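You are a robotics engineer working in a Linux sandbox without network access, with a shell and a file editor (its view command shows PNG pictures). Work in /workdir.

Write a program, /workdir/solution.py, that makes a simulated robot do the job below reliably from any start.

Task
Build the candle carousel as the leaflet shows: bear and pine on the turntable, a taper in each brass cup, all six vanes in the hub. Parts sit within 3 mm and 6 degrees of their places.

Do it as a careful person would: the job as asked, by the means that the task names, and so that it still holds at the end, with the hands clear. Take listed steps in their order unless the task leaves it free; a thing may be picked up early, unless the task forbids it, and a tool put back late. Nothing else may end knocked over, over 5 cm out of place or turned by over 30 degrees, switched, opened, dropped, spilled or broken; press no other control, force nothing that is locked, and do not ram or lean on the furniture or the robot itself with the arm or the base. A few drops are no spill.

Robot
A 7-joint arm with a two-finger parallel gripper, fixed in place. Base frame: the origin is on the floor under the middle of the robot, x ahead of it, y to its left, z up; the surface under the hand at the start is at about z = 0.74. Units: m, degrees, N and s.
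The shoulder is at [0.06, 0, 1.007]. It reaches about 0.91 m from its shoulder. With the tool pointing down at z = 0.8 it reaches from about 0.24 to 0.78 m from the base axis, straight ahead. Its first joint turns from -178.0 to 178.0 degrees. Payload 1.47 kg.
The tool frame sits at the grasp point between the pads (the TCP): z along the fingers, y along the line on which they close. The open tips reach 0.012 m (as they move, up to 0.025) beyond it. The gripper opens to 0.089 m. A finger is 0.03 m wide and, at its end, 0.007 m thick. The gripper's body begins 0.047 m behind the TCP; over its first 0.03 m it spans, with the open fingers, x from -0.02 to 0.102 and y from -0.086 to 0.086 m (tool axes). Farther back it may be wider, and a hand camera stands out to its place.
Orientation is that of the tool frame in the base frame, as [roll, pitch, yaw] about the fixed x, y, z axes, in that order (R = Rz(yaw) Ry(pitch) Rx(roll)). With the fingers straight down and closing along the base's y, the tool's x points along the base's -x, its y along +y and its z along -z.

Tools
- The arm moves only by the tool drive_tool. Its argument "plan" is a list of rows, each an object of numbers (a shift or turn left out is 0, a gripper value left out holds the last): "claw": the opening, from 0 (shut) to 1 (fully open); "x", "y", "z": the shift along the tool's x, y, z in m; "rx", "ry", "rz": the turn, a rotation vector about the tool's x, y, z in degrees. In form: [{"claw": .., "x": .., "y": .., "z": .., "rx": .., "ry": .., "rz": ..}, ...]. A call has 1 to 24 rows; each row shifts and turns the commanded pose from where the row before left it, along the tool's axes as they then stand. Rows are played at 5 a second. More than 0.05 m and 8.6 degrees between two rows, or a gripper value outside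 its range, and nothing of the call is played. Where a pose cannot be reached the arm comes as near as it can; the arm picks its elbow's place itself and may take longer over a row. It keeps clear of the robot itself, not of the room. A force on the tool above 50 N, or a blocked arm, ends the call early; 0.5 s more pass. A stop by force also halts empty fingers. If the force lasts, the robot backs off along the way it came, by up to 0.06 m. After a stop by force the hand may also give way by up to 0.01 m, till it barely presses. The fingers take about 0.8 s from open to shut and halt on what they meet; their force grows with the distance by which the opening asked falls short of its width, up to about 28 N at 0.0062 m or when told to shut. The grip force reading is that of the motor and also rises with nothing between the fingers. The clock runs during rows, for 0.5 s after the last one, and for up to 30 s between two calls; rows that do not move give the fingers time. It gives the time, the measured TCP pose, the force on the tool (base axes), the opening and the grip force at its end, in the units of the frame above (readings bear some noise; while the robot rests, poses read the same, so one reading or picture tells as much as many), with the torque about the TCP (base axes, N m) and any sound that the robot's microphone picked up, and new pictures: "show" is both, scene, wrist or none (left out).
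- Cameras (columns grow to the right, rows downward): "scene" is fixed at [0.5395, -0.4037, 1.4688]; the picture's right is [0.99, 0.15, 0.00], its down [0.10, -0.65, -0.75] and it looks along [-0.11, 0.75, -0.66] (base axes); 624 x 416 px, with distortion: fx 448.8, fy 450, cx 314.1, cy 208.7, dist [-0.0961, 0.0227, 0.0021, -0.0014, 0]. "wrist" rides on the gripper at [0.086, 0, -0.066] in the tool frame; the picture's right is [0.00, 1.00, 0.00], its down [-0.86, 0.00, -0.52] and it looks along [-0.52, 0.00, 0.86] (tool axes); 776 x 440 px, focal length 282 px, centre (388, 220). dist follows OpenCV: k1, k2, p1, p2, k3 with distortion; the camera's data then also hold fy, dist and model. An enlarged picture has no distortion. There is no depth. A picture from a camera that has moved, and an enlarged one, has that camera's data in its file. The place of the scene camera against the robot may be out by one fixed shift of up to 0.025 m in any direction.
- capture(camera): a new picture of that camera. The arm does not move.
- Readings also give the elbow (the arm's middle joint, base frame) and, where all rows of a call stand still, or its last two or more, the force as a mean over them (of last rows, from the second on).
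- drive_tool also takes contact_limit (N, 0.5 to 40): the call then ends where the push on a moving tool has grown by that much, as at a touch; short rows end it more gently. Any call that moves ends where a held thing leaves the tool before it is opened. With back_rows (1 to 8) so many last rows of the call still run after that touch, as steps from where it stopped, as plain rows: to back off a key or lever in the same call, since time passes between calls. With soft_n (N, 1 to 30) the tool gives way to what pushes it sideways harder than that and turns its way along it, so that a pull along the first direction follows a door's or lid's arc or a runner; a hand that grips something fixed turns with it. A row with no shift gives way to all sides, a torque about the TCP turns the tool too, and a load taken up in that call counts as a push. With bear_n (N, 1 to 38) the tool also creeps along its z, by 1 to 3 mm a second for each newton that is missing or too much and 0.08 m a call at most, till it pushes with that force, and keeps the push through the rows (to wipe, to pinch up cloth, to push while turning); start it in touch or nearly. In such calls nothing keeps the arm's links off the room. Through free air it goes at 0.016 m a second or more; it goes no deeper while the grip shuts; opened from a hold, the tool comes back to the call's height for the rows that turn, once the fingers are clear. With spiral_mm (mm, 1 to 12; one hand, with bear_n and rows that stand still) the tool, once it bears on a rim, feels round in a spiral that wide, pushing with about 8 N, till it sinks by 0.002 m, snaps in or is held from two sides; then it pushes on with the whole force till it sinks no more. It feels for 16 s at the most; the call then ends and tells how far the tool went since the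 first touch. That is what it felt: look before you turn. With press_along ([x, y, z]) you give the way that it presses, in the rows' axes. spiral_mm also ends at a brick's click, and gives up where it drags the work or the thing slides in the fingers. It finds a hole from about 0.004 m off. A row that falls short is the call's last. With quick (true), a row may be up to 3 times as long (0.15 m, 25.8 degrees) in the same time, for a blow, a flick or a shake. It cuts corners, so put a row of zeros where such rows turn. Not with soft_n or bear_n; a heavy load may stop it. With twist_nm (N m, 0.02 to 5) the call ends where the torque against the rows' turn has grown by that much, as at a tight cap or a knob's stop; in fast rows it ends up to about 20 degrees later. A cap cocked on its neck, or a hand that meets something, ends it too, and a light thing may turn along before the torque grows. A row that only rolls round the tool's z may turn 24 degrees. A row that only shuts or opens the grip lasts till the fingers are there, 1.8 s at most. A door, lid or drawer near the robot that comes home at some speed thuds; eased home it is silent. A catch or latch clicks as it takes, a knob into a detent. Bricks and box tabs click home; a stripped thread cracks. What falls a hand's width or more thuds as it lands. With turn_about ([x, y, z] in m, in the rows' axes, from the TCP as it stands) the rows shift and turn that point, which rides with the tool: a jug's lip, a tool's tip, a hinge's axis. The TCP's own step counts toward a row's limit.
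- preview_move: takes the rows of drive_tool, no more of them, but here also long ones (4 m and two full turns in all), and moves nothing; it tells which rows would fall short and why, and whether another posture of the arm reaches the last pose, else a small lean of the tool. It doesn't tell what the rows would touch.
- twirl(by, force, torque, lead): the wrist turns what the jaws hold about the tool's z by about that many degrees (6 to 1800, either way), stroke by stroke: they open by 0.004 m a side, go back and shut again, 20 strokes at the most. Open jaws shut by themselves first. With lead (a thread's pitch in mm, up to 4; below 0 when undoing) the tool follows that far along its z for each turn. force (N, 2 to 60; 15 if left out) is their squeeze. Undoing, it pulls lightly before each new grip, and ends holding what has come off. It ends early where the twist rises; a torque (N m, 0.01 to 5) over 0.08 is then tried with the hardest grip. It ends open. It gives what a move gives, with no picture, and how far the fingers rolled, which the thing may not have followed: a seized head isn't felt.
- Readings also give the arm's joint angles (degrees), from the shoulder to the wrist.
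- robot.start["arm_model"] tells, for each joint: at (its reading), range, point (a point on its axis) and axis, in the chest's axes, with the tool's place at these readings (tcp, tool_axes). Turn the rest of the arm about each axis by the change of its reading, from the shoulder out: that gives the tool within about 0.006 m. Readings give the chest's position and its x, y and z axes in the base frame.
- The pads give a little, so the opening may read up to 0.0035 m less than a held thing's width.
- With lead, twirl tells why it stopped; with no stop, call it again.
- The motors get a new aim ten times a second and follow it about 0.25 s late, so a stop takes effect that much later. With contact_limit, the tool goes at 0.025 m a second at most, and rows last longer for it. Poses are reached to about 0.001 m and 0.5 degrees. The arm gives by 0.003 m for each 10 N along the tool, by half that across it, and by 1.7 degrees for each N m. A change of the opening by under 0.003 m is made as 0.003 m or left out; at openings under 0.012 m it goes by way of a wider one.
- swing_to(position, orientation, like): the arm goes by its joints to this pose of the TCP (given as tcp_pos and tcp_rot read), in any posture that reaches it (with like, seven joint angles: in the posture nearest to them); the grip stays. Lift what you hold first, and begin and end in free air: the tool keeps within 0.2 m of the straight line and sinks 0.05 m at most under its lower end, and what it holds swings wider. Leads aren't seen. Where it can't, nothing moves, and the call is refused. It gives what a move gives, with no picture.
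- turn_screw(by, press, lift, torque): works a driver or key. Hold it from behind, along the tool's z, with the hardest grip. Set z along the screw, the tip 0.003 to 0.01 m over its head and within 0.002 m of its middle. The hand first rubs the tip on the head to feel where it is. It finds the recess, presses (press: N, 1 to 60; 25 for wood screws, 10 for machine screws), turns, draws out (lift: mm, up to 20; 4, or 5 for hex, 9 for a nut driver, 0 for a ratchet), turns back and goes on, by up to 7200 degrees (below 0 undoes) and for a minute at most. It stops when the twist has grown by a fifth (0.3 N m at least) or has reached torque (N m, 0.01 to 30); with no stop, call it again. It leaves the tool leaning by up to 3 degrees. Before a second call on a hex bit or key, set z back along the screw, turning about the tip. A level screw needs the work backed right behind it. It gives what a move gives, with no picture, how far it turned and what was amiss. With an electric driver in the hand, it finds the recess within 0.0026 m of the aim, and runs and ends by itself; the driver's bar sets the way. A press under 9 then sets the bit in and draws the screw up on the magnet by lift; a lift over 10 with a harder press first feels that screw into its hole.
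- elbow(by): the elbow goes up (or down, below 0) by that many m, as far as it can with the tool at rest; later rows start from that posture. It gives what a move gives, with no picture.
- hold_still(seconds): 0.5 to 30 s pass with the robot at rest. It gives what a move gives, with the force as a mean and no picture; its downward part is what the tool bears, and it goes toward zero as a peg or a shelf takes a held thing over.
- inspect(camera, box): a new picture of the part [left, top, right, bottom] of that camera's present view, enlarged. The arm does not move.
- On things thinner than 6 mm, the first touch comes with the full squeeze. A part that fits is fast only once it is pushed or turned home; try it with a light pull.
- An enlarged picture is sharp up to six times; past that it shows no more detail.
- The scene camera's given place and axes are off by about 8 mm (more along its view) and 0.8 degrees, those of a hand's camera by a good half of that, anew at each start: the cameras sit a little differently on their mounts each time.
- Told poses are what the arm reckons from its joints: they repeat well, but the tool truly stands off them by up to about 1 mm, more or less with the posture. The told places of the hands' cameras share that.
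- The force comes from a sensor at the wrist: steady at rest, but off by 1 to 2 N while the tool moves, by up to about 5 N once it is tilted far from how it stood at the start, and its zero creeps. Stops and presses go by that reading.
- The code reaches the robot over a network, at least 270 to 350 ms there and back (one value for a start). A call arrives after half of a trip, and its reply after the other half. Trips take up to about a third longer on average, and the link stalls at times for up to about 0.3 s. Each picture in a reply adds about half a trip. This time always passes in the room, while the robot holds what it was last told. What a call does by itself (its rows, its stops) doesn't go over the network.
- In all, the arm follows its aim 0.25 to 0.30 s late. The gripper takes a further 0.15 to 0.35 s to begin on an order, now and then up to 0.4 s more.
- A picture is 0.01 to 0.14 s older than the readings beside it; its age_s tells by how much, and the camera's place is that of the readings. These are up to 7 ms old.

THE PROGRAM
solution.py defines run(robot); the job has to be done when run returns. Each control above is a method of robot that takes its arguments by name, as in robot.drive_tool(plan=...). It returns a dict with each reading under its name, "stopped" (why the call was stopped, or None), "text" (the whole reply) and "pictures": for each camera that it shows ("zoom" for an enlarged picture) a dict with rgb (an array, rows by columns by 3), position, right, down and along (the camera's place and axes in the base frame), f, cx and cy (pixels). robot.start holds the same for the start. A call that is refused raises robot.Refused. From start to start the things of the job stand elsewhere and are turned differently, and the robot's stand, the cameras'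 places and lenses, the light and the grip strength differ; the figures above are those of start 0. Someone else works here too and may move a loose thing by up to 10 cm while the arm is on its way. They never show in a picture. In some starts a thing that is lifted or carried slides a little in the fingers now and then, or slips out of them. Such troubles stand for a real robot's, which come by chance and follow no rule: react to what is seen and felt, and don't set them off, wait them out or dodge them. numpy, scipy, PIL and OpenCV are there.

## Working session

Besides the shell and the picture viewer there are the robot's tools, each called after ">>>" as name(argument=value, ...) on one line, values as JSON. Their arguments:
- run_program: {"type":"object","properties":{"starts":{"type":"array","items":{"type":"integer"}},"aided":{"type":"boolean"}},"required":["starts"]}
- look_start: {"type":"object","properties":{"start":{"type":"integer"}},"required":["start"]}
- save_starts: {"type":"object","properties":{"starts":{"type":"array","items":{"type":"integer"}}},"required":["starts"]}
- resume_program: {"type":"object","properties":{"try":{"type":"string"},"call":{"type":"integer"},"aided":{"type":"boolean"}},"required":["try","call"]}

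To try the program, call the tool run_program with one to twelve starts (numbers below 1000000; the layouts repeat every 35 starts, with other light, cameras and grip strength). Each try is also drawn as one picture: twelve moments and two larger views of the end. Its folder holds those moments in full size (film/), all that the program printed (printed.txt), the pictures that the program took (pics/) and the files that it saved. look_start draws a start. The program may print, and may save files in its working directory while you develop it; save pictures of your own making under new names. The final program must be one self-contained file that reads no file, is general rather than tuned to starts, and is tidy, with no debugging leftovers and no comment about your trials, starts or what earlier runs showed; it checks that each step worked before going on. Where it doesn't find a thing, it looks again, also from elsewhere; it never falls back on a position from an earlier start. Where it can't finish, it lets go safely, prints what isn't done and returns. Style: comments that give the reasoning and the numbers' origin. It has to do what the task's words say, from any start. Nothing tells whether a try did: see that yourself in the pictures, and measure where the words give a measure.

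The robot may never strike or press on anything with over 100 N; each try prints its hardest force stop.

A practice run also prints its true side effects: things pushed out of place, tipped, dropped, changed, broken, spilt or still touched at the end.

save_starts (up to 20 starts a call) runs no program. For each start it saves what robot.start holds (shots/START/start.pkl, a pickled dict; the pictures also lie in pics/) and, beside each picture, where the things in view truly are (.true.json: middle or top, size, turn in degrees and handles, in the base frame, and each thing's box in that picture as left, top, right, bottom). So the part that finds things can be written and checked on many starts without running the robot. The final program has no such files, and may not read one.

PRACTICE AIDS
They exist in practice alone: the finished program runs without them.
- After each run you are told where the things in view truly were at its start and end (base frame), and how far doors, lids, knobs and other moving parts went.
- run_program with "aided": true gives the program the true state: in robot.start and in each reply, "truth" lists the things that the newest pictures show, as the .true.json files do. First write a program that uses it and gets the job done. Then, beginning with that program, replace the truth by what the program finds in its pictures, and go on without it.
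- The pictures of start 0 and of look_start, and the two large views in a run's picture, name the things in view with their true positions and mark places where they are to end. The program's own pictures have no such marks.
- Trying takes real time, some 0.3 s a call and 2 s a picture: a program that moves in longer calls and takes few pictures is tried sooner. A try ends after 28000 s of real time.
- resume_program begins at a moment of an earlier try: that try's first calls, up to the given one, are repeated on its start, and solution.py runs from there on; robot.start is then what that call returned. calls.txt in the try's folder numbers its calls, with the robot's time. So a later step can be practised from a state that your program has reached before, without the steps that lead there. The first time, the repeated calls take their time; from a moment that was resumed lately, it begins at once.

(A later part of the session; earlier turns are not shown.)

```bash
cd /workdir && cat src/40_arm.py src/60_scene.py | head -c 29500
```

```text
# ---------------------------------------------------------------------------
# The hand and the arm
# ---------------------------------------------------------------------------

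FULL_OPENING = 0.089
# The hand camera in the tool frame, as given with the robot (it looks 31 degrees inward).
MOUNT = shift(0.0865, 0, -0.0663) @ rot("y", -31.1) @ rot("z", 90)
# The mast of the robot's stand, from the shoulder; the arm's links stop 0.11 m short of it.
MAST, MAST_GAP = np.array([-0.16, 0.14]), 0.11


def fingertip(opening):
    """How far the tips stand beyond the TCP: 12 mm when open, swinging on 55 mm links."""
    return 0.012 + np.sqrt(0.055 ** 2 - (opening / 2 - 0.009) ** 2) - 0.042


def hand_boxes(opening):
    """Boxes (low corner, high corner) round the half of the hand with y >= 0."""
    y, z = opening / 2 / MM, fingertip(opening) / MM
    return MM * np.array([
        [(-15, y, z - 40), (15, y + 7, z)],                     # pad
        [(-9, y, z - 52), (9, y + 13, z - 8)],                  # plate behind it
        [(-14, y, z - 52), (14, y + 20, z - 35)],               # its hinge
        [(-16, 0, -47), (16, y + 32, z - 46)],                  # links, widening upward
        [(-16, 0, -105), (16, min(y + 53, 87), z - 54)],
        [(-20, 0, -80), (20, 52, -47)],                         # housing
        [(-28, 0, -152), (28, 52, -77)],
        [(-50, 0, -125), (0, 20, -83)],                         # connector
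        [(75, 0, -94), (114, 14, -55)],                         # camera
        [(0, 0, -160), (100, 20, -85)],                         # its bracket
        [(-46, 0, -290), (46, 46, -150)]])                      # wrist


def box_clearance(boxes, points):
    """Distance from the boxes, mirrored in y, to each point (tool frame); below 0 within."""
    folded = np.c_[points[:, 0], np.abs(points[:, 1]), points[:, 2]][:, None]
    low = np.where(boxes[:, 0] == 0, -1, boxes[:, 0]) * (0, 1, 0) + boxes[:, 0] * (1, 0, 1)
    outside = np.maximum(low - folded, folded - boxes[:, 1])
    return (np.sqrt((np.maximum(outside, 0) ** 2).sum(2)) + np.minimum(outside.max(2), 0)).min(1)


def box_corners(boxes):
    """Eight corners of each box and of its mirror image."""
    pick = np.array(list(itertools.product((0, 1), repeat=3)))
    corners = boxes[:, pick, np.arange(3)]
    return np.r_[corners, corners * (1, -1, 1)]


def pointing_down(yaw, tilt=0.0):
    """Tool axes with x towards `yaw` and the fingers tilted from straight down towards it."""
    return rot("z", yaw) @ rot("x", 180) @ rot("y", tilt)


class Kinematics:
    """The arm's chain from robot.start, for many postures at once (radians)."""

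    def __init__(self, start):
        model, chest = start["arm_model"], np.array(start["chest position"])
        self.zero, self.limits = np.radians(model["at"]), np.radians(model["range"])
        self.points, self.axes = model["point"] + chest, unit(np.array(model["axis"]))
        self.tool = pose(Rotation.from_matrix(np.transpose(model["tool_axes"])).as_matrix(),
                         model["tcp"] + chest)
        self.shoulder = self.points[1]
        # Narrower than the joints allow: the elbow stays over the stand and upright; the arm is
        # straight with joint 4 near 22 and folded at 170; a forearm rolled far is near a flip; a
        # wrist bent farther brings the camera against the forearm.
        self.limits[1:6] = np.radians([(-48, 110), (-55, 55), (27, 168), (-88, 88), (-80, 140)])

    def forward(self, q):
        """Tool poses, and a point on and the direction of each joint's axis."""
        R, t = np.tile(np.eye(3), (len(q), 1, 1)), np.zeros((len(q), 3))
        points, axes = np.zeros((2, len(q), 7, 3))
        for j in range(7):
            points[:, j], axes[:, j] = R @ self.points[j] + t, R @ self.axes[j]
            R = R @ Rotation.from_rotvec(np.outer(q[:, j] - self.zero[j], self.axes[j])).as_matrix()
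            t = points[:, j] - R @ self.points[j]
        T = np.tile(np.eye(4), (len(q), 1, 1))
        T[:, :3, :3], T[:, :3, 3] = R, t
        return T @ self.tool, points, axes

    def inverse(self, poses, seed=None):
        """Elbow-up postures for the poses, and the room left to the nearest limit (degrees;
        2 mm from the mast count as one)."""
        poses = np.reshape(poses, (-1, 4, 4))
        if seed is None:
            wrist = poses[:, :3, 3] - 0.25 * poses[:, :3, 2] - self.shoulder
            q = np.tile(np.radians([0, 25, 0, 85, 0, 60, 0]), (len(poses), 1))
            q[:, 0] = np.arctan2(wrist[:, 1], wrist[:, 0])
            left = np.swapaxes(self.forward(q)[0], 1, 2)[:, :3, :3] @ poses[:, :3, :3]
            q[:, 6] = np.arctan2(left[:, 1, 0] - left[:, 0, 1], left[:, 0, 0] + left[:, 1, 1])
        else:
            q = np.array(seed, float) * np.ones((len(poses), 1))
        # A faint pull keeps the elbow upright (joint 3) and the forearm unrolled (joint 5), and a
        # stronger one keeps joint 1 from turning the upper arm towards the mast.
        pull, farthest = np.array([0, 0, 2e-4, 0, 2e-5, 0, 0]), np.radians(95) * np.eye(7)[0]
        for step in range(24):
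            T, points, axes = self.forward(q)
            miss = np.c_[poses[:, :3, 3] - T[:, :3, 3],
                         0.2 * turn_vector(poses[:, :3, :3] @ np.swapaxes(T[:, :3, :3], 1, 2))]
            J = np.concatenate([np.cross(axes, T[:, None, :3, 3] - points), 0.2 * axes], 2)
            weight = (pull + 1e-3 * (q > farthest) * (farthest > 0)) * (step < 18)
            change = np.linalg.solve(J @ np.swapaxes(J, 1, 2) + (weight + 1e-4)[:, None] * np.eye(7),
                                     J @ miss[..., None] - (weight * (q - farthest))[..., None])[..., 0]
            q += change / np.maximum(1, np.abs(change).max(1) / 0.4)[:, None]
            q[:, 3] = np.maximum(q[:, 3], np.radians(23))
        if seed is None:
            q[:, 6] = wrap(q[:, 6], 2 * np.pi)
        room = np.degrees(np.minimum(q - self.limits[:, 0], self.limits[:, 1] - q)).min(1)
        links = np.concatenate([np.linspace(points[:, j], points[:, j + 2], 8) for j in (1, 3)])
        apart = np.linalg.norm(links[..., :2] - self.shoulder[:2] - MAST, axis=2).min(0)
        room = np.minimum(room, (apart - MAST_GAP) / (2 * MM))
        # With joints 2 and 6 both near 0 the arm is singular, and rows throw it about.
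        room = np.minimum(room, np.degrees(np.hypot(q[:, 1], q[:, 5])) - 15)
        return q, np.where(np.linalg.norm(miss, axis=1) < MM, room, -99)

    def swings(self, start, end):
        """Postures that cut a way by the joints into short swings. Where the tool would stray 0.2 m
        from the straight line or sink 0.05 m, swing_to makes for some other posture; these keep
        within 0.4 of both."""
        track = self.forward(np.linspace(start, end, 9))[0][:, :3, 3]
        line = np.linspace(track[0], track[-1], 9)
        if (np.linalg.norm(track - line, axis=1).max() < 0.08 and track[:, 2].min() > line[:, 2].min() - 0.02
                and np.abs(end - start).max() < np.radians(120)):
            return [end]
        return self.swings(start, (start + end) / 2) + self.swings((start + end) / 2, end)

    def link_spheres(self, q):
        """Centres of 60 mm spheres that cover the forearm and the wrist."""
        points = self.forward(q)[1]
        share = np.linspace(0, 1, 7)[:, None]
        forearm = points[:, None, 3] * (1 - share) + points[:, None, 5] * share
        return np.concatenate([forearm, points[:, None, 5:7].mean(2)], 1)


def between(A, B, step=0.04):
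    """Poses along the straight line from A (left out) to B, within a row's limits."""
    distance, angle = gap(A, B)
    count = int(max(1, np.ceil(distance / step), np.ceil(angle / 8)))
    change = np.r_[B[:3, 3] - A[:3, 3], turn_vector(B[:3, :3] @ A[:3, :3].T)]
    return [nudge(A, change * (k + 1) / count) for k in range(count)]


class Arm:
    """Moves the tool. Rows count from the commanded pose, so that is tracked as `aim`.

    The tool stands off its told pose by up to 1 mm, with the posture. Each picture tells
    where it is by the camera's reckoning, and `error` carries that on to the moves nearby.
    """

    def __init__(self, robot):
        self.robot, self.chain = robot, Kinematics(robot.start)
        self.load, self.error = None, np.eye(4)
        self.slips = []  # where parts have left the fingers
        self.note(robot.start)
        self.aim = self.pose

    def note(self, reply):
        self.pose = pose(Rotation.from_euler("xyz", reply["tcp_rot"], degrees=True).as_matrix(),
                         reply["tcp_pos"]) @ self.error
        self.joints, self.opening = np.radians(reply["joint angles"]), reply["width"]
        return reply["stopped"]

    def correct(self, tool):
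        change = inv(self.pose) @ tool
        self.pose, self.aim, self.error = tool, self.aim @ change, self.error @ change

    def follow(self, poses, **options):
        """Play the poses as rows. Tells whether a touch ended them early."""
        poses = [T for A, B in zip([self.aim, *poses], poses) for T in between(A, B, 0.045)]
        for first in range(0, len(poses), 24):
            batch, rows = poses[first:first + 24], []
            for A, B in zip([self.aim, *batch], batch):
                step = inv(A) @ B
                values = np.r_[step[:3, 3], np.degrees(turn_vector(step[:3, :3]))]
                rows.append(dict(zip(("x", "y", "z", "rx", "ry", "rz"), values.tolist())))
            stopped = self.note(self.robot.drive_tool(plan=rows, **options))
            if stopped:
                # The aim stays on the rows' line, as far along it as the tool got.
                line = [T for A, B in zip([self.aim, *batch], batch) for T in between(A, B, MM / 4)]
                batch = [min(line, key=lambda T: np.dot(gap(T, self.pose), (1, 0.002)))]
            if self.arrive(batch[-1], stopped, "contact_limit" in options):
                return True
        return False

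    def arrive(self, aim, stopped, feeling=False):
        """Take stock after a move. Beyond the joints' dead band (1 mm, 0.5 degrees) the
        reading is trusted over the tracked aim, whose small errors add up on long ways."""
        distance, angle = gap(aim, self.pose)
        self.aim = pose((self.pose if angle > 0.8 else aim)[:3, :3],
                        (self.pose if distance > 1.5 * MM else aim)[:3, 3])
        if self.load and ("left" in str(stopped) or self.opening < 3 * MM):
            name, self.load = self.load.kind.name, None
            self.slips.append(self.pose[:3, 3])
            raise Setback(f"the {name} slipped out of the fingers")
        if (stopped and not feeling) or distance > 12 * MM or angle > 4:
            raise Setback(f"the arm fell short: {stopped or 'out of reach'}")
        return bool(stopped)

    def move(self, goal, step=0.04, **options):
        return self.follow(between(self.aim, goal, step) + [goal], **options)

    def settle(self, goal):
        """Come closer over or under the goal than the joints' dead band allows in one move."""
        self.move(goal, 4 * MM)
        for _ in range(3):
            miss = goal[:3, 3] - self.pose[:3, 3]
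            if np.hypot(*miss[:2]) < 0.35 * MM:
                break
            self.move(shift(*miss[:2]) @ self.aim)

    def swing(self, goal, joints):
        """Go by the joints, which also undoes the elbow's drift; by rows if that is refused."""
        angles = Rotation.from_matrix(goal[:3, :3]).as_euler("xyz", degrees=True)
        try:
            reply = self.robot.swing_to(position=goal[:3, 3].tolist(), orientation=angles.tolist(),
                                        like=np.degrees(joints).tolist())
        except self.robot.Refused:
            way = self.chain.forward(np.linspace(self.joints, joints, 12)[1:-1])[0]
            self.follow([*way, goal])
        else:
            self.error = np.eye(4)
            self.arrive(goal, self.note(reply))
            if np.abs(np.subtract(*self.chain.link_spheres(np.array([self.joints, joints])))).max() > 0.08:
                raise Setback("the arm took another posture than was asked for")

    def grip(self, opening):
        """Open or shut the fingers; the second row gives them time to come to rest."""
        claw = float(np.clip(opening / FULL_OPENING, 0, 1))
        self.note(self.robot.drive_tool(plan=[{"claw": claw}, {"claw": claw}]))

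    def wait(self):
        """Stand still for a moment, to learn whether the load is still there."""
        self.arrive(self.aim, self.note(self.robot.hold_still(seconds=0.5)))


# ---------------------------------------------------------------------------
# What stands where
# ---------------------------------------------------------------------------

# The share of its edges that the pictures bear out: about a quarter for a wrong pose, a half for
# a small dark thing from afar, three quarters from close by.
FOUND, SURE = 0.4, 0.65
# With less than this share of its edges in sight, a thing that spins freely cannot be placed.
GLIMPSE = 0.35
# How a thing is searched for: by colour as it usually stands, by its edges where it lies on
# something of its own colour, on any of its sides, and leaning any way.
USUAL, ON_WOOD, FALLEN, ASKEW = range(4)
# The play of the carousel's bearings, as spreads about the seat; both spin freely.
PLAY = {TURNTABLE: (0.8, 0.8, 0.8, 0.8, 0.8, 15), HUB: (1.5, 1.5, 0.8, 2, 2, 15)}
# How far a part may be from its place, as the task gives it. A vane whose peg is home sits as
# well as it can; it droops by 4 degrees in its socket, and as much again on a tipped hub.
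TOLERANCE, DROOP = (3 * MM, 6), (3 * MM, 14)


class Thing:
    """Something on the table. Once built in or held, it has a parent and rides on it."""

    def __init__(self, kind, T):
        self.kind, self.local = kind, T
        self.parent, self.seat, self.firm = None, None, False

    @property
    def pose(self):
        return self.local if self.parent is None else self.parent.pose @ self.local

    def put(self, T):
        self.local = T if self.parent is None else inv(self.parent.pose) @ T

    def turn_least(self, T):
        """Go to T, or to the twin of it that is turned least from the present pose."""
        spin = heading(inv(self.pose) @ T)
        self.put(T @ rot("z", (wrap(spin, self.kind.period) if self.kind.period else 0) - spin))

    def attach(self, parent, seat=None):
        T = self.pose
        self.parent, self.seat = parent, seat
        self.put(T)

    @property
    def body(self):
        return self.kind.shape, self.pose

    @property
    def cloud(self):
        return apply(self.pose, self.kind.shape.cloud)

    @property
    def corners(self):
        return apply(self.pose, self.kind.shape.corners)

    @property
    def centre(self):
        return apply(self.pose, self.kind.shape.centre)

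    @property
    def standing(self):
        return lean(self.pose) < 3 and abs(self.pose[2, 3] - TABLE) < 2.5 * MM

    def misfit(self, place):
        """Distance and angle from a place; the spin of a part on a round seat does not count."""
        change = inv(place) @ self.pose
        spin = wrap(heading(change), self.kind.period) if self.kind in (BEAR, PINE, VANE) else 0
        return np.linalg.norm(change[:3, 3]), np.hypot(lean(change), spin)

    def sits_in(self, parent, seat):
        limits = DROOP if self.kind is VANE else TOLERANCE
        return bool(np.all(np.less(self.misfit(parent.pose @ seat), limits)))


def tipping(sockets):
    """How the hub leans with vanes in these sockets. A vane's weight acts 67 mm out and the hub
    weighs about two and a half vanes; once that turns it over the 13 mm rim of the collar, it
    leans as far as the spigot lets it."""
    pull = sum((socket[:3, 0] for socket in sockets), np.zeros(3))
    if 67 * np.linalg.norm(pull) < 13 * (2.5 + len(sockets)):
        return np.eye(4)
    towards = rot("z", np.degrees(np.arctan2(pull[1], pull[0])))
    return towards @ shift(12.5 * MM) @ rot("y", 4.5) @ shift(-13 * MM) @ inv(towards)


def share_shown(view, shape, T, others=()):
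    probes = apply(T, some(shape.cloud, 30))
    return (view.shows(probes) & ~view.hidden(probes, others)).mean()


def telling_views(views, shape, T, most=5):
    """The views that show the most of the shape, and show it largest."""
    def worth(view):
        distance = np.linalg.norm(view.camera[:3, 3] - apply(T, shape.centre))
        return share_shown(view, shape, T) ** 2 * view.f / distance
    return sorted(views, key=worth, reverse=True)[:most]


def colour_share(views, shape, T, others):
    """The share of a shape's visible points that have its colours; a half if none shows."""
    index, matches = some(np.arange(len(shape.core)), 80), [np.full(10, 0.5)]
    probes = apply(T, shape.core[index])
    for view in views:
        seen = view.shows(probes) & ~view.hidden(probes, others)
        rgb = view.rgb[tuple(view.project(probes[seen])[0][:, ::-1].round().astype(int).T)]
        colours = shape.cloud_colours[index[seen]]
        # In the shade a dark part loses its hue, but it shows less red than the table, and wood more.
        dark = (hues(rgb) - view.lens.table_hue) @ (1, 0, 1) < 0
        matches.append(np.where(np.isin(colours, DARK), dark, view.lens.likeness(rgb, colours)))
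    return np.concatenate(matches).mean()


def merit(found):
    return found.support * min(found.seen / 0.5, 1)


def best_fit(kind, T, views, others, sigma=STANDING, enough=1.0):
    """Fit from T and from the poses that could be mistaken for it, till one is good enough."""
    views, best = telling_views(views, kind.shape, T), Fit(T, 0.0, 0.0)
    for doubt in kind.doubts:
        best = max(best, fit(kind.shape, T @ doubt, views, sigma, others=others), key=merit)
        if best.support > (min(enough, 0.75) if kind is VANE else enough):
            break
    return right_way_round(kind, best, views, others)


def right_way_round(kind, found, views, others):
    """Turned over, a vane looks the same but for its peg, and a lying taper but for its point.
    Gives the fit in which that is borne out."""
    def sunk(T):
        """Whether the peg lies in the table or in anything else that has no hole for it there."""
        tip = apply(T, VANE.nose[None] * 0.8)
        return tip[0, 2] < TABLE - MM or any(
            shape.clearance(apply(inv(other), tip))[0] < -MM
            and all(gap(other @ hole, T)[0] > 6 * MM for hole in SLOTS + SOCKETS) for shape, other in others)

    def worth(rival):
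        sign = -0.1 * sunk(rival.pose) if kind is VANE else 0.2 * colour_share(views, POINT, rival.pose, others)
        return merit(rival) + sign + 0.01 * (rival is found)

    if kind is not VANE and (kind is not TAPER or lean(found.pose) < 15):
        return found
    twin = found.pose @ (rolled(180) if kind is VANE else END_FOR_END)
    return max(found, fit(kind.shape, twin, views, IN_SEAT, NEARBY, others), key=worth)


class Scene:
    def __init__(self):
        self.things, self.outline, self.strangers = [], None, np.zeros((0, 3))
        self.doubted = []  # (kind, pose) that a close look did not bear out

    def all(self, kind):
        return [thing for thing in self.things if thing.kind is kind]

    def one(self, kind):
        return next(iter(self.all(kind)), None)

    def loose(self, kind):
        return [thing for thing in self.all(kind) if thing.parent is None]

    def children(self, parent):
        return [thing for thing in self.things if thing.parent is parent]

    def family(self, thing):
        """The thing and all that rides on it, parents first."""
        return [thing] + [kin for child in self.children(thing) for kin in self.family(child)]

    def bodies(self, *but):
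        return [thing.body for thing in self.things if thing not in but]

    def in_doubt(self, kind, T):
        return any(other is kind and alike(kind, T, place, 0.01, 20) for other, place in self.doubted)

    def missing(self):
        return [kind for kind in KINDS if len(self.all(kind)) < kind.count]

    def undone(self):
        """The steps that lack parts, in the leaflet's order."""
        return [kind for kind in STEPS if len(self.all(kind)) - len(self.loose(kind)) < kind.count]

    def open_seats(self, kind):
        """(parent, seat) for the empty seats that the carousel so far offers this kind."""
        carrier, seats = STEPS.get(kind, (None, ()))
        return [(parent, seat) for parent in self.all(carrier) for seat in seats
                if (carrier is BASE or parent.parent)
                and not any(child.seat is seat for child in self.children(parent))]

    def adopt(self):
        """Count the loose parts that sit in a proper seat as built in."""
        for kind in STEPS:
            for part in self.loose(kind):
                for parent, seat in self.open_seats(kind):
                    if part.sits_in(parent, seat):
                        part.attach(parent, seat)

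    def host(self, part):
        """The thing in one of whose holes a loose part stands, in the kit or askew on the carousel."""
        for carrier, seats in (STORES.get(part.kind, (None, ())), STEPS[part.kind]):
            for thing, seat in itertools.product(self.all(carrier), seats):
                if gap(thing.pose @ seat, part.pose)[0] < 8 * MM:
                    return thing
        return None

    def loosen(self, thing):
        for kin in self.family(thing):
            kin.attach(None)

    def overlaps(self, kind, T, leeway=1):
        """Whether a thing at T would run through a known one or through the table."""
        core = apply(T, some(kind.shape.core, 150))
        inside = core[:, 2] < TABLE - 2 * MM
        for shape, other in self.bodies():
            inside |= shape.clearance(apply(inv(other), core)) < 0
        # The solids have no holes, and a taper stands in its block with a fifth of its length.
        return inside.mean() > leeway * (0.35 if kind is TAPER else 0.2)

    def disc(self):
        """Points all over the disc in which vanes on the hub may spin."""
        return [apply(hub.pose @ spin @ SOCKETS[0], some(VANE.shape.cloud, 100))
                for hub in self.all(HUB) if hub.parent for spin in spins(10, 360)]

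    def lying_on(self, thing):
        """The other loose parts that lie over this one."""
        cloud, covers = thing.cloud, []
        tree = cKDTree(cloud[:, :2])
        for other in self.things:
            if other is not thing and other.parent is None and other.kind in STEPS:
                distance, index = tree.query(other.cloud[:, :2])
                over = distance < 2 * MM
                if over.any() and np.median(other.cloud[over, 2] - cloud[index[over], 2]) > 0:
                    covers.append(other)
        return covers

    def left_its_place(self, thing, view):
        """Whether the picture shows bare table where a quarter or more of the thing should be."""
        probes = apply(thing.pose, some(thing.kind.shape.core, 120))
        probes = probes[view.shows(probes) & ~view.hidden(probes, [])]
        if len(probes) < 50:
            return False
        # Bare for 3 mm around, so that a thin thing need not be placed exactly.
        pixels, depth = view.project(probes)
        bare = cv2.distanceTransform((view.colour_map("table") > 127).astype(np.uint8), cv2.DIST_L2, 3)
        return (bare[tuple(pixels[:, ::-1].round().astype(int).T)] > 3 * MM * view.f / depth).mean() > 0.25

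    def refit(self, thing, views):
        """Bring a thing's pose up to date if the pictures bear it out; gives the fit."""
        kind, vanes = thing.kind, self.children(thing) * (thing.kind is HUB)
        if vanes:
            self.follow_vanes(thing, views)
        prior, others = thing.pose, self.bodies(thing)
        if thing.parent is None:
            sigma = STANDING if thing.standing else IN_SEAT if kind is TAPER and lean(prior) < 6 else FREE
            if thing.standing:
                prior = shift(*prior[:3, 3]) @ rot("z", heading(prior))
        else:
            seat, sigma = thing.parent.pose @ thing.seat, PLAY.get(kind, IN_SEAT)
            if kind in PLAY:
                prior = seat @ rot("z", heading(inv(seat) @ prior)) @ tipping([vane.seat for vane in vanes])
        found = fit(kind.shape, prior, telling_views(views, kind.shape, prior), sigma, NEARBY, others)
        if kind in PLAY and thing.parent and found.seen < GLIMPSE:
            return found
        if found.support < SURE and (thing.parent is None or kind in PLAY) and not vanes:
            found = max(found, best_fit(kind, prior, views, others, sigma, SURE + 0.1),
                        key=lambda other: merit(other) + 0.04 * (other is found))
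        if found.support > FOUND:
            thing.turn_least(found.pose)
        return found

    def follow_vanes(self, hub, views):
        """Spin the hub to where its vanes show, if they plainly are not where they were."""
        def suits(angle):
            T = hub.pose @ rot("z", angle)
            return np.mean([colour_share(views, VANE.shape, T @ vane.local, []) for vane in self.children(hub)])

        views = telling_views(views, HUB.shape, hub.pose, 3)
        if suits(0) < 0.75:
            # Three or six vanes suit several spins alike; the least is taken.
            angle = max(range(-180, 180, 4), key=lambda angle: suits(angle) - abs(angle) / 4000)
            if suits(angle) > max(suits(0) + 0.12, 0.7):
                hub.put(hub.pose @ rot("z", angle))

    def looks_right(self, thing, views):
        """From 0 to 1, how well the pictures show the thing's colours in its place. This serves
        where its edges are lost in the shade."""
        return colour_share(views, *thing.body, self.bodies(thing))

    def in_its_seat(self, part, found, views, likeness):
        """Whether a built-in part sits as it should; failing a fit, whether it looks that much like it."""
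        if found.support < FOUND and self.looks_right(part, views) < likeness:
            return False
        return part.sits_in(part.parent, part.seat)

    def find_base(self, top):
        """Nothing else is as large and red, so its colour finds it, whatever stands on it.
        Tells whether it did."""
        top.explain([])
        guesses = [base.pose for base in self.all(BASE)] + [T for _, T in top.search(BASE, self.outline, most=3)]
        found = max((best_fit(BASE, T, top.views, []) for T in guesses), key=merit, default=None)
        # The camera's seat is not yet known at the first look, which spoils the fit.
        if not found or (self.all(BASE) and found.support < FOUND - 0.1):
            return False
        if not self.all(BASE):
            self.things.append(Thing(BASE, found.pose))
        self.one(BASE).turn_least(found.pose)
        return True

    def take_stock(self, top):
        """Keep the loose things that are still in their places, and search for the rest."""
        for thing in [thing for thing in self.things if not thing.parent and thing.kind is not BASE]:
            if thing.kind is LEAFLET or self.refit(thing, top.views).support < FOUND:
                self.things.remove(thing)
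        self.search_all(top, (USUAL, FALLEN))

    def find_strangers(self, top):
        top.explain(self.bodies())
        self.strangers = top.strangers(self.outline)

    def hiding_places(self, slips):
        """Where a part may lie unseen from above, as (points, things): under the last of these places
        where one slipped, at anything unknown, and on or beside the larger things."""
        places = [(level(circle(0.12, 12, slip[:2]), TABLE), []) for slip in slips[-1:]]
        unknown = self.strangers[self.strangers[:, 2] < TABLE + 0.025]
        unknown = unknown[np.linalg.norm(unknown[:, :2], axis=1) < 1.0]
        while len(unknown) and len(places) < 3:
            near = np.linalg.norm(unknown - unknown[0], axis=1) < 0.12
            places.append((unknown[near], []))
            unknown = unknown[~near]
        return places + [(thing.cloud, [thing]) for kind in (HOLDER, BASE, BLOCK, TURNTABLE)
                         for thing in self.loose(kind)]

    def search_all(self, top, efforts):
        for effort in efforts:
            for kind in self.missing():
                while kind in self.missing() and self.search(kind, top, effort):
                    self.adopt()

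    def guesses(self, kind, top, effort):
        """Rough poses with the spreads of their priors: the seats for this kind in the kit and
        on the carousel, and then what the top view offers."""
        store, slots = STORES.get(kind, (None, ()))
        seats = [(thing, slot) for thing in self.all(store) for slot in slots] + self.open_seats(kind)
        seats = [parent.pose @ seat @ spin for parent, seat in seats
                 for spin in (kind.doubts if kind in PLAY else [np.eye(4)])]
        rests = range(1 if effort == USUAL else len(kind.attitudes if effort == ASKEW else kind.rests))
        # A part may lie on the table, on a holder's plate, on the base or the block, or on the turntable.
        heights = MM * np.array([0, 12, 22, 34])
        heights = heights[:4 if effort != USUAL and kind in STEPS else 1 + (kind is VANE)]
        top.explain(self.bodies())
        finds = [T for _, T in top.search(kind, self.outline, rests, heights, 16, effort == ON_WOOD)
                 if not self.overlaps(kind, T, 2)]
        sigma = (FREE if kind is VANE or (effort 
```

```bash
cd /workdir && cat src/40_arm.py src/60_scene.py | tail -c +29501
```

```text
!= USUAL and kind in STEPS)
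                 else ON_END if kind is TAPER else STANDING)
        return ([(T, IN_SEAT) for T in seats if not self.overlaps(kind, T)]
                + [(T, sigma) for T in finds[:kind.count - len(self.all(kind)) + 1 + len(rests) + effort]])

    def candidates(self, kind, top, effort):
        """Fits from all guesses, the best first."""
        fits = []
        for T, sigma in self.guesses(kind, top, effort):
            if kind is LEAFLET:
                # Its print is full of false edges, and its colour alone places it well enough.
                return [Fit(T, 1.0, 1.0)]
            if sigma is IN_SEAT:
                fits.append(fit(kind.shape, T, telling_views(top.views, kind.shape, T), sigma,
                                NEARBY, self.bodies()))
            elif not any(found.support > SURE and alike(kind, T, found.pose, 0.02, 45)
                         for found in fits):
                fits.append(best_fit(kind, T, top.views, self.bodies(), sigma))
        return sorted((found for found in fits if self.credible(kind, found)), key=merit, reverse=True)

    def credible(self, kind, found):
        """No part that the arm is to take lies a metre from it. The table's wooden rim has a part's
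        colours, so a find there has to be sure, like one that a close look has already belied."""
        centre = apply(found.pose, kind.shape.centre)[:2]
        if found.seen < 0.7 or (kind in STEPS and np.linalg.norm(centre) > 1.05):
            return False
        on_rim = kind in STEPS and beyond(self.outline, centre) > 0
        return found.support > SURE or not (on_rim or self.in_doubt(kind, found.pose))

    def search(self, kind, top, effort):
        """Add what can be found of this kind. Tells whether there was anything."""
        fits, before = self.candidates(kind, top, effort), len(self.things)
        # Pale wood has strong edges all over, so a vane has to do better than other things.
        # Doubtful finds wait until the sure ones have explained their part of the pictures.
        least = SURE if effort in (ON_WOOD, ASKEW) else FOUND + 0.12 * (kind is VANE or effort == FALLEN)
        least = max([least] + [found.support - 0.15 for found in fits])
        for found in fits:
            if found.support > least and kind in self.missing() and not self.overlaps(kind, found.pose):
                self.things.append(Thing(kind, found.pose))
        return len(self.things) > before

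    def reconsider(self, thing, found, top):
        """Search afresh for a thing whose fit is doubtful, and keep the best pose."""
        self.things.remove(thing)
        for effort, enough in ((FALLEN, SURE), (ON_WOOD, SURE), (ASKEW, FOUND + 0.1)):
            if found.support < enough:
                rivals = [rival for rival in self.candidates(thing.kind, top, effort)
                          if not self.overlaps(thing.kind, rival.pose)]
                found = max([found, *rivals], key=merit)
        # From close by, a pale part shows more than half of its edges.
        if found.support > FOUND + 0.12 * (thing.kind in (VANE, TAPER)):
            thing.put(found.pose)
            self.things.append(thing)
        return found
```

```bash
cd /workdir && cat src/50_vision.py
```

```text
# ---------------------------------------------------------------------------
# Pictures, and fitting a shape's edges to them
# ---------------------------------------------------------------------------

# Each colour's range in log(red / green), log(blue / green) and log(green), counted from the
# table's own green: that takes out the camera's colour cast and most of its exposure.
HUES = {"table": ((-0.13, 0.16), (-0.15, 0.10), (-1.6, 0.8)),
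        "wood": ((0.22, 0.75), (-0.52, 0.00), (-1.6, 9)),
        "red": ((0.50, 9), (-0.05, 9), (-9, 9)),
        "amber": ((0.10, 1.10), (-9, -0.45), (-9, 9)),
        "green": ((-9, -0.11), (-9, 0.2), (-9, 0.6)),
        "black": ((0.08, 0.44), (0.00, 0.60), (-9, -0.05)),
        "white": ((0.10, 0.33), (0.07, 0.32), (0.0, 9)),
        "steel": ((-9, 9), (-9, 9), (-9, 9))}
# These show no edge against the black fingers.
DARK = [COLOURS.index("green"), COLOURS.index("black")]
HUE_RANGES = np.array([HUES[name] for name in COLOURS], np.float32)


def hues(rgb):
    logs = np.log(np.maximum(rgb, 0) + np.float32(6))
    return np.stack([logs[..., 0] - logs[..., 1], logs[..., 2] - logs[..., 1], logs[..., 1]], -1)


class Lens:
    """What is learnt about the hand camera: its true seat, and how it shows the table."""

    def __init__(self):
        self.correction, self.table_hue = np.eye(4), np.zeros(3, np.float32)

    def learn_hue(self, views):
        samples = np.vstack([hues(view.blurred(1.0)[::4, ::4]).reshape(-1, 3) for view in views])
        self.table_hue = np.median(samples[(samples[:, :2] < -0.05).all(1)], axis=0)

    def likeness(self, rgb, colour):
        """From 0 to 1: how well the pixels match the colour (an index, or one for each row)."""
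        hue, ranges = hues(rgb) - self.table_hue, HUE_RANGES[colour]
        inside = np.minimum(hue - ranges[..., 0], ranges[..., 1] - hue) / (0.08, 0.08, 0.3)
        return np.clip(inside.min(-1) + 0.5, 0, 1).astype(np.float32)


@functools.lru_cache(64)
def hand_shape(opening_mm):
    """The part of the hand that its camera can see, a little enlarged away from the grip."""
    boxes = hand_boxes(opening_mm * MM)[:6] + MM * np.array([(-0.7, 0, 0), (0.7, 0.7, 0.7)])
    boxes[:, 0, 2] = np.maximum(boxes[:, 0, 2], -70 * MM)
    boxes[3:5, 0, 1] = min(opening_mm / 2, 8) * MM  # it sees through between the links
    shape = Shape("black")
    for corners in box_corners(boxes):
        shape.add_solid(corners / MM)
    return shape.done(0)


def hidden(points, eye, bodies):
    behind = np.zeros(len(points), bool)
    for shape, T in bodies:
        behind |= shape.hides(apply(inv(T), points), apply(inv(T), eye))
    return behind


class View:
    """One picture of the hand camera. own holds the (shape, pose) of the hand and its load."""

    def __init__(self, picture, opening, lens):
        self.rgb, self.f, self.lens = picture["rgb"], picture["f"], lens
        self.centre = np.array([picture["cx"], picture["cy"]]) - 0.5
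        self.size = np.array(self.rgb.shape[1::-1])
        axes = np.transpose([picture["right"], picture["down"], picture["along"]])
        self.told = pose(Rotation.from_matrix(axes).as_matrix(), picture["position"])
        self.tool = self.told @ inv(MOUNT)
        self.own = [(hand_shape(round(opening / MM * 2) / 2), self.tool)]
        self.cache = {}

    @property
    def camera(self):
        return self.told @ self.lens.correction

    def project(self, points):
        """Pixels and depths of points in the base frame."""
        X = apply(inv(self.camera), points)
        return X[..., :2] / np.maximum(X[..., 2:], 1e-3) * self.f + self.centre, X[..., 2]

    def shows(self, points, border=3):
        pixels, depth = self.project(points)
        return (depth > 0.02) & ((pixels > border) & (pixels < self.size - 1 - border)).all(-1)

    def blurred(self, sigma):
        """Blurred by the nearest power of two; kept as bytes to spare memory."""
        sigma = 2.0 ** round(np.log2(sigma))
        if sigma not in self.cache:
            self.cache[sigma] = cv2.GaussianBlur(self.rgb, (0, 0), 0.8 * sigma)
        return self.cache[sigma].astype(np.float32)

    def colour_map(self, colour):
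        if colour not in self.cache:
            likeness = self.lens.likeness(self.blurred(1.0), COLOURS.index(colour))
            self.cache[colour] = (255 * likeness).astype(np.uint8)
        return self.cache[colour]

    def cover(self, bodies):
        """A mask of the pixels that these (shape, pose) pairs take up."""
        mask = np.zeros(self.size[::-1], np.uint8)
        for shape, T in bodies:
            for hull in shape.hulls:
                pixels, depth = self.project(apply(T, hull))
                if depth.min() > 0.005:
                    cv2.fillConvexPoly(mask, cv2.convexHull(pixels.round().astype(np.int32)), 1)
        return cv2.dilate(mask, np.ones((3, 3), np.uint8))

    def beside_fingers(self, points):
        """Which points show within 5 mm of the fingers, which are 110 mm from the camera."""
        if not len(points):
            return np.zeros(0, bool)
        if "fingers" not in self.cache:
            away = cv2.distanceTransform(1 - self.cover(self.own[:1]), cv2.DIST_L2, 3)
            self.cache["fingers"] = away < self.f * 5 / 110
        return self.cache["fingers"][tuple(self.project(points)[0][:, ::-1].round().astype(int).T)]

    def lines(self, bodies):
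        """Sharp edges other than those of the hand and of these (shape, pose) pairs: for each
        of their pixels, that pixel and one a step along the edge (homogeneous)."""
        logs = np.log(self.blurred(1.0) + 20)
        dx, dy = (cv2.Sobel(logs, -1, *order) for order in ((1, 0), (0, 1)))
        # An edge starts at a step of a fifth in brightness, and goes on down to a tenth.
        marks = cv2.Canny((1000 * dx).astype(np.int16), (1000 * dy).astype(np.int16), 300, 600,
                          L2gradient=True)
        marks[cv2.dilate(self.cover(self.own), np.ones((5, 5))) > 0] = 0
        for shape, T in bodies:
            pixels, depth = self.project(apply(T, shape.edges[:, :6].reshape(-1, 2, 3)))
            cv2.polylines(marks, pixels[depth.min(1) > 0.02].round().astype(np.int32), False, 0, 3)
        rows, columns = np.nonzero(marks)
        normal = np.angle(((dx + 1j * dy)[rows, columns] ** 2).sum(1)) / 2
        pixels = np.c_[columns, rows, np.ones(len(rows))]
        return np.stack([pixels, pixels + np.c_[-np.sin(normal), np.cos(normal), 0 * rows]], 1)

    def hidden(self, points, bodies):
        """Which points lie behind the hand or behind these (shape, pose) pairs."""
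        return hidden(points, self.camera[:3, 3], [*self.own, *bodies])


class Edges:
    """Points along a shape's visible edges in one view, each matched to an edge in the picture.

    offset is how far (m, at the point's depth) the picture's edge lies along the normal.
    """

    def __init__(self, shape, T, view, reach, others=(), most=260):
        self.view = view
        self.sample(shape, T, others, most)
        self.count = len(self.points)
        if self.count:
            self.match(reach)

    def sample(self, shape, T, others, most):
        view, E = self.view, shape.edges
        eye = apply(inv(T), view.camera[:3, 3])
        sight = unit(eye - E[:, :3])
        facing = np.c_[(sight * E[:, 6:9]).sum(1), (sight * E[:, 9:12]).sum(1)]
        (a, depth), (b, far_depth) = (view.project(apply(T, E[:, k:k + 3])) for k in (0, 3))
        outline = (facing[:, 0] > 0) != (facing[:, 1] > 0)
        # A crease counts only where both its faces are some pixels wide.
        crease = (E[:, 14] == 0) & ((facing * E[:, 12:14]).min(1) * view.f > 3.5 * depth)
        framed = ((np.maximum(a, b) > 0) & (np.minimum(a, b) < view.size)).all(1)
        length = np.linalg.norm(b - a, axis=1) * ((outline | crease) & framed)
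        ends = np.cumsum(length * (np.minimum(depth, far_depth) > 0.02))
        spacing = max(3.0, ends[-1] / most)
        along = np.arange(spacing / 2, ends[-1], spacing)
        e = np.searchsorted(ends, along)
        own = E[e, 3:6] + (E[e, :3] - E[e, 3:6]) * ((ends[e] - along) / length[e])[:, None]
        points = apply(T, own)
        keep = view.shows(points) & ~shape.hides(own, eye)
        keep[keep] = ~view.hidden(points[keep], others)
        dark = keep & np.isin(E[e, 15], DARK)
        keep[dark] = ~view.beside_fingers(points[dark])
        e, self.points = e[keep], points[keep]
        self.pixels, self.depth = view.project(self.points)
        self.outline, self.colour = outline[e], E[e, 15].astype(int)
        normal = unit(b - a)[e][:, ::-1] * (1, -1)
        outward = view.project(apply(T, own[keep] + MM * (E[e, 6:9] + E[e, 9:12])))[0] - self.pixels
        self.normal = np.where((normal * outward).sum(1, keepdims=True) < 0, -normal, normal)
        self.share = keep.sum() / max(len(keep), 1)

    def match(self, reach):
        view, rows = self.view, np.arange(self.count)
        scale = self.depth / view.f
        reach = max(reach / np.median(scale), 2.0)
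        step = max(0.5, reach / 10)
        ruler, image = np.arange(-16, 17) * step, view.blurred(max(step, 1.0))
        profile = 0
        for aside in (-1.5, 0, 1.5):
            start = self.pixels + self.normal[:, ::-1] * (1, -1) * aside * max(step, 1.0)
            grid = (start[:, None] + self.normal[:, None] * ruler[:, None]).astype(np.float32)
            profile = profile + cv2.remap(image, grid[..., 0], grid[..., 1], cv2.INTER_CUBIC,
                                          borderMode=cv2.BORDER_REPLICATE) / 3
        slope = np.linalg.norm(profile[:, 4:-2] - profile[:, 2:-4], axis=2)
        before, middle, after = slope[:, :-2], slope[:, 1:-1], slope[:, 2:]
        contrast = middle / min(step, 1.0) / (profile[:, 4:-4].mean(2) + 30)
        strength = contrast ** 2 / (contrast ** 2 + 0.07 ** 2)
        # An outline is best where the part's colour ends; a crease has that colour on both sides.
        own = view.lens.likeness(profile, self.colour[:, None])
        inner, outer = (own[:, :-8] + own[:, 1:-7]) / 2, (own[:, 8:] + own[:, 7:-1]) / 2
        fitting = inner * np.where(self.outline[:, None], 1 - 0.6 * outer, 0.4 + 0.6 * outer)
        merit = ((middle > before) & (middle >= after)) * strength * (0.15 + fitting)
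        merit *= np.exp(-0.5 * (ruler[4:-4] / (0.7 * reach)) ** 2)
        best = merit.argmax(1)
        a, b, c = before[rows, best], middle[rows, best], after[rows, best]
        peak = np.clip(0.5 * (a - c) / np.minimum(a - 2 * b + c, -1e-6), -0.5, 0.5)
        self.offset = (ruler[4:-4][best] + peak * step) * scale
        self.quality = (merit.max(1) > 0) * strength[rows, best] * (0.3 + 0.7 * inner[rows, best])
        self.importance = np.where(self.outline, 1.0, 0.4)
        # What a view can be off by: the model's sizes, the camera's seat, a part of a pixel.
        self.noise = 0.15 * MM + 0.0015 * np.median(self.depth) + 0.3 * np.median(scale)

    def gradient(self):
        """How the offset's aim changes as a point moves (base frame)."""
        slant = (self.normal * (self.pixels - self.view.centre)).sum(1) / self.view.f
        return np.c_[self.normal, -slant] @ self.view.camera[:3, :3].T

    def weight(self):
        """The errors within a view go together, so it counts as a dozen measurements at most."""
        return self.quality * self.importance * 12 / max(self.count, 40) / self.noise ** 2

    def support(self):
        """How much of the edges is borne out by the picture, and how much there is in all."""
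        close = np.exp(-0.5 * (self.offset / (0.7 * self.noise)) ** 2)
        part = self.importance * self.share / self.count
        return np.array([(part * close * self.quality).sum(), part.sum()])


def robust_step(J, offset, weight, noise, reach, stiffness, pull):
    """Least squares with a prior; offsets far from the bulk count less in each round."""
    step = np.zeros(J.shape[1])
    for width in (1.0, 0.7, 0.5, 0.35, 0.25):
        misfit = (offset - J @ step) / np.maximum(width * reach, 0.6 * noise)
        w = weight / (1 + misfit ** 2) ** 2
        step = np.linalg.solve(J.T @ (J * w[:, None]) + stiffness,
                               J.T @ (w * offset) + stiffness @ pull)
    return step


def stiffness_of(sigma, pivot=np.eye(4)):
    """The prior's weights from its spreads, three in mm and three in degrees. These hold at
    and along the pivot, a frame that is given from the thing's origin."""
    spread = np.r_[np.array(sigma[:3]) * MM, np.radians(sigma[3:])]
    carry = np.eye(6)
    carry[:3, 3:] = np.cross(np.eye(3), pivot[:3, 3]).T
    carry = np.kron(np.eye(2), pivot[:3, :3].T) @ carry
    return carry.T @ np.diag(spread ** -2.0) @ carry


def offset_to(T, goal):
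    return np.r_[goal[:3, 3] - T[:3, 3], turn_vector(goal[:3, :3] @ T[:3, :3].T)]


# Spreads of a pose's prior: shifts in mm, turns in degrees.
STANDING = (15, 15, 0.6, 0.15, 0.15, 25)
ON_END = (15, 15, 5, 3, 3, 25)
FREE = (15, 15, 12, 30, 30, 30)
IN_SEAT = (2, 2, 2, 3, 3, 4)
UNMOVED = (0.5, 0.5, 0.5, 0.3, 0.3, 0.3)
# How far (mm) edges are looked for in each round of a fit.
FROM_AFAR, NEARBY = (9, 6, 4, 2.5, 1.5, 1), (3, 2, 1.2, 0.8)

Fit = collections.namedtuple("Fit", "pose support seen")


def fit(shape, prior, views, sigma=STANDING, reaches=FROM_AFAR, others=(), pivot=None):
    """Move the shape till its edges lie on those in the pictures.

    support is the share of its edges that the pictures bear out; seen counts the views,
    each by the share of the edges that it shows.
    """
    T = prior
    stiffness = stiffness_of(sigma, np.eye(4) if pivot is None else shift(*-T[:3, 3]) @ pivot)
    for reach in (*reaches, None):
        found = [Edges(shape, T, view, (reach or 1) * MM, others) for view in views]
        found = [edges for edges in found if edges.count >= 6]
        if not found:
            return Fit(T, 0.0, 0.0)
        if reach is None:
            borne_out, total = sum(edges.support() for edges in found)
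            return Fit(T, borne_out / total, sum(edges.share for edges in found))
        G = np.vstack([edges.gradient() for edges in found])
        arm = np.vstack([edges.points for edges in found]) - T[:3, 3]
        T = nudge(T, robust_step(
            np.c_[G, np.cross(arm, G)], np.concatenate([edges.offset for edges in found]),
            np.concatenate([edges.weight() for edges in found]),
            np.concatenate([np.full(edges.count, edges.noise) for edges in found]),
            reach * MM, stiffness, offset_to(T, prior)))


def calibrate(lens, shape, T, views, others=(), reaches=(12, 12, *FROM_AFAR)):
    """Fit the camera's seat together with a standing thing of known size; gives its pose.

    The seat is given as off by about 5 mm and half a degree. Views with the hand turned
    differently tell it from the thing's place.
    """
    stiffness = stiffness_of(STANDING)
    stiffness = np.block([[stiffness, 0 * stiffness],
                          [0 * stiffness, stiffness_of((6, 6, 6, 0.8, 0.8, 0.8))]])
    prior = T
    for reach in (*reaches, 1):
        found = [Edges(shape, T, view, reach * MM, others, 500) for view in views]
        found = [edges for edges in found if edges.count >= 6]
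        if not found:
            break
        rows = []
        for edges in found:
            G, camera = edges.gradient(), edges.view.camera
            seen = G @ camera[:3, :3]
            rows.append(np.c_[G, np.cross(edges.points - T[:3, 3], G), -seen,
                              -np.cross(apply(inv(camera), edges.points), seen)])
        step = robust_step(
            np.vstack(rows), np.concatenate([edges.offset for edges in found]),
            np.concatenate([4 * edges.weight() for edges in found]),
            np.concatenate([np.full(edges.count, edges.noise) for edges in found]), reach * MM,
            stiffness, np.r_[offset_to(T, prior), -offset_to(np.eye(4), lens.correction)])
        T, lens.correction = nudge(T, step[:6]), lens.correction @ nudge(np.eye(4), step[6:])
    return T


# ---------------------------------------------------------------------------
# Searching the table for a kind of thing
# ---------------------------------------------------------------------------

CELL, STOREY = 3 * MM, 6 * MM


def beyond(outline, points):
    """How far points lie outside the table's edges; below 0 within."""
    return (points[..., :2] @ outline[:, :2].T + outline[:, 2]).max(-1)


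def some(rows, count):
    return rows[np.linspace(0, len(rows) - 1, min(len(rows), count)).astype(int)]


Template = collections.namedtuple("Template", "within colours outside rim normals")


@functools.lru_cache(None)
def template(kind, rest):
    """Points on and in the thing with their colours, points just outside its outline from
    above, and points of that outline with the doubled angles of their normals."""
    shape, T = kind.shape, kind.attitudes[rest]
    cloud = apply(T, shape.cloud)
    cell = max(CELL, shape.radius / 28)
    index = np.round(cloud[:, :2] / cell).astype(int)
    low = index.min(0) - 4
    top = np.full(index.max(0) - low + 5, -1)
    order = np.argsort(cloud[:, 2])
    top[tuple((index[order] - low).T)] = order
    filled = top >= 0
    inner = ndimage.binary_erosion(ndimage.binary_closing(filled))
    on, deep = some(top[inner & filled], 50), some(np.arange(len(cloud)), 30)
    away, nearest = ndimage.distance_transform_edt(~filled, return_indices=True)
    ring = (away > 1) & (away <= 2)
    outside = np.c_[(np.argwhere(ring) + low) * cell, cloud[top[tuple(nearest[:, ring])], 2]]
    dx, dy = np.gradient(ndimage.gaussian_filter(filled * 1.0, 1.2))
    return Template(np.r_[cloud[on], apply(T, shape.core[deep])], shape.cloud_colours[np.r_[on, deep]],
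                    some(outside, 45), some(cloud[top[filled & ~inner]], 70),
                    some(2 * np.arctan2(dy, dx)[filled & ~inner], 70))


class TopView:
    """Several pictures laid onto level planes (storeys) over a square of the table.

    A point of a thing has that thing's colour in every picture, and a point of its outline
    lies on an edge, so a pose is scored by looking its template up at the points' own heights.
    """

    def __init__(self, views, centre, half):
        self.views, self.low = views, np.array(centre[:2]) - half
        self.count = int(2 * half / CELL)
        self.clear = [1 - view.cover(view.own) for view in views]
        self.lasting = {}
        self.explain([])

    def explain(self, bodies):
        """Name the (shape, pose) pairs that are known, so that they are not found again."""
        self.bodies, self.passing = bodies, {}
        self.covered = [view.cover(bodies) for view in self.views]

    def to_pixels(self, view, storey):
        """The homography from (column, row) of a storey's cells to the view's pixels."""
        M = inv(view.camera) @ shift(*self.low, TABLE + storey * STOREY)
        H = np.array([[view.f, 0, view.centre[0]], [0, view.f, view.centre[1]], [0, 0, 1]])
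        return H @ np.c_[M[:3, 1] * CELL, M[:3, 0] * CELL, M[:3, 3]]

    def layer(self, name, storey):
        """The number of pictures that show a cell ("clear"), or the share of them in which it has
        a colour, is "known", or has a colour and is not known ("new" and the colour)."""
        store = self.passing if name == "known" or name.startswith("new ") else self.lasting
        if (name, storey) not in store:
            total, steps = 0, np.arange(self.count, dtype=np.float32)
            for view, clear, covered in zip(self.views, self.clear, self.covered):
                image = (1 if name == "clear" else covered if name == "known"
                         else view.colour_map(name.split()[-1]) / np.float32(255))
                image = (image * clear * (1 - covered * ("new" in name))).astype(np.float32)
                H = self.to_pixels(view, storey)
                ahead = H[2, 0] * steps + H[2, 1] * steps[:, None] + H[2, 2] > 0.02
                total += ahead * cv2.warpPerspective(image, H, ahead.shape,
                                                     flags=cv2.INTER_LINEAR | cv2.WARP_INVERSE_MAP)
            store[name, storey] = total if name == "clear" else total / self.witnesses(storey)
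        return store[name, storey]

    def witnesses(self, storey):
        return np.maximum(self.layer("clear", storey), 1)

    def new_share(self, colour, storey):
        """Like the colour's layer, but pictures with a known thing in the way have no say."""
        return self.layer("new " + colour, storey) / np.maximum(1 - self.layer("known", storey), 0.3)

    def edge_layer(self, storey):
        """Edges that no known thing explains: complex numbers with their normals' doubled angles."""
        if "lines" not in self.passing:
            self.passing["lines"] = [view.lines(self.bodies) for view in self.views]
        if ("edges", storey) not in self.passing:
            total = 0
            for view, lines in zip(self.views, self.passing["lines"]):
                flat = lines @ np.linalg.inv(self.to_pixels(view, storey)).T
                flat = flat[..., 1::-1] / flat[..., 2:]
                flat = flat[((flat > 0) & (flat < self.count - 1)).all((1, 2))]
                along = (flat[:, 1] - flat[:, 0]) @ (1, 1j)
                grid = np.zeros((self.count, self.count), np.complex64)
                np.add.at(grid, tuple(flat[:, 0].round().astype(int).T), -along ** 2 / np.abs(along))
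                # Spread over a cell to each side, a lone line comes to a strength of about 1.
                grid = 2.5 * ndimage.gaussian_filter(grid, 0.9, truncate=2)
                total += grid / np.maximum(np.abs(grid), 1)
            self.passing["edges", storey] = total / self.witnesses(storey)
        return self.passing["edges", storey]

    def table_outline(self):
        """The four edges of the largest green patch's rectangle, as outward line equations."""
        green = ndimage.binary_opening(self.layer("table", 0) > 0.5, np.ones((3, 3)))
        labels, _ = ndimage.label(ndimage.binary_closing(green, np.ones((5, 5))))
        largest = np.argmax(np.bincount(labels.ravel())[1:]) + 1
        places = np.argwhere(labels == largest) * CELL + self.low
        return ConvexHull(cv2.boxPoints(cv2.minAreaRect(places.astype(np.float32)))).equations

    def strangers(self, outline):
        """Columns of points, 90 mm high, where something unknown stands on the table."""
        odd = np.ones((self.count, self.count), bool)
        for storey in (0, 2):
            odd &= self.layer("table", storey) + self.layer("known", storey) < 0.25
            odd &= self.layer("clear", storey) > 2
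        places = np.argwhere(ndimage.binary_opening(odd, np.ones((6, 6)))[::2, ::2])
        places = places * 2 * CELL + self.low
        places = places[beyond(outline, places) < -0.015]
        return np.vstack([level(places, TABLE + z * MM) for z in range(0, 91, 10)])

    def search(self, kind, outline, rests=(0,), heights=(0,), most=6, by_edges=False):
        """The likeliest poses, best first, with their scores (1 at the most)."""
        finds = []
        for rest, height in itertools.product(rests, heights):
            finds += self.scan(kind, rest, height, outline, most, by_edges)
        kept = []
        for score, T in sorted(finds, key=lambda find: -find[0]):
            if len(kept) < most and not any(alike(kind, T, other, 0.3 * kind.shape.radius, 25)
                                            for _, other in kept):
                kept.append((score, T))
        return kept

    def probes(self, form, height, by_edges):
        """(point, layer, weight) for a template; a complex weight turns with the thing."""
        def storey(point):
            index = round((point[2] + height) / STOREY)
            return index if index <= 8 else index // 3 * 3 + 1

        # One picture that shows another colour clears a cell, hence the powers.
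        @functools.lru_cache(None)
        def body(colour, index):
            if by_edges:
                return 0.4 * self.layer(colour, index) ** 2
            return self.new_share(colour, index) ** 2 + 0.3 * self.layer("known", index) ** 4

        main = COLOURS[np.bincount(form.colours).argmax()]
        beside = functools.lru_cache(None)(lambda index: self.new_share(main, index) ** 4)
        probes = [(point, body(COLOURS[colour], storey(point)), 1 / len(form.within))
                  for point, colour in zip(form.within, form.colours)]
        if by_edges:
            return probes + [(point, self.edge_layer(storey(point)), np.exp(-1j * normal) / len(form.rim))
                             for point, normal in zip(form.rim, form.normals)]
        return probes + [(point, beside(storey(point)), -0.8 / len(form.outside))
                         for point in form.outside]

    def scan(self, kind, rest, height, outline, most, by_edges):
        form = template(kind, rest)
        points, layers, weights = zip(*self.probes(form, height, by_edges))
        points = np.array(points)
        # The thing's middle can only be near cells that suit some of the points around it.
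        middle = np.median(form.within, axis=0)
        central = np.argsort(np.linalg.norm(form.within - middle, axis=1))[:8]
        suits = np.mean([layers[k] for k in central], axis=0)
        # The base's middle may be hidden by the turntable.
        suits = ndimage.maximum_filter(suits, 65 if kind is BASE else 7)
        cells = np.argwhere(suits > (0.2 if by_edges else 0.35))
        stride = 1 + int(kind.shape.radius / 0.11)
        cells = cells[(beyond(outline, cells * CELL + self.low) < 0.02) & (cells % stride == 0).all(1)]
        if not len(cells):
            return []
        flat, finds = cells @ (self.count, 1), []
        for yaw in np.arange(0, 360 if rest else kind.period or 1, 6 if kind.shape.radius > 0.05 else 12):
            hops = np.round(apply(rot("z", yaw), points - middle)[:, :2] / CELL).astype(int)
            spin = np.exp(-2j * np.radians(yaw))
            score = sum((layer.take(flat + hop, mode="clip")
                         * (weight * spin if isinstance(weight, complex) else weight)).real
                        for layer, weight, hop in zip(layers, weights, hops @ (self.count, 1)))
            for _ in range(min(most, 8)):
                cell = cells[score.argmax()]
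                finds.append((float(score.max()), shift(*(cell * CELL + self.low), TABLE + height)
                              @ rot("z", yaw) @ shift(*-middle[:2]) @ kind.attitudes[rest]))
                score[np.abs(cells - cell).max(1) * CELL < 0.4 * kind.shape.radius] = -9
        return [find for find in finds if find[0] > (0.1 if kind is BASE else 0.25)]


def alike(kind, A, B, distance, angle):
    """Whether two poses agree that closely, allowing for the kind's symmetry."""
    if np.linalg.norm(apply(A, kind.shape.centre) - apply(B, kind.shape.centre)) > distance:
        return False
    change = inv(A) @ B
    spin = wrap(heading(change), kind.period) if kind.period else 0
    return lean(change) < angle and abs(spin) < angle
```

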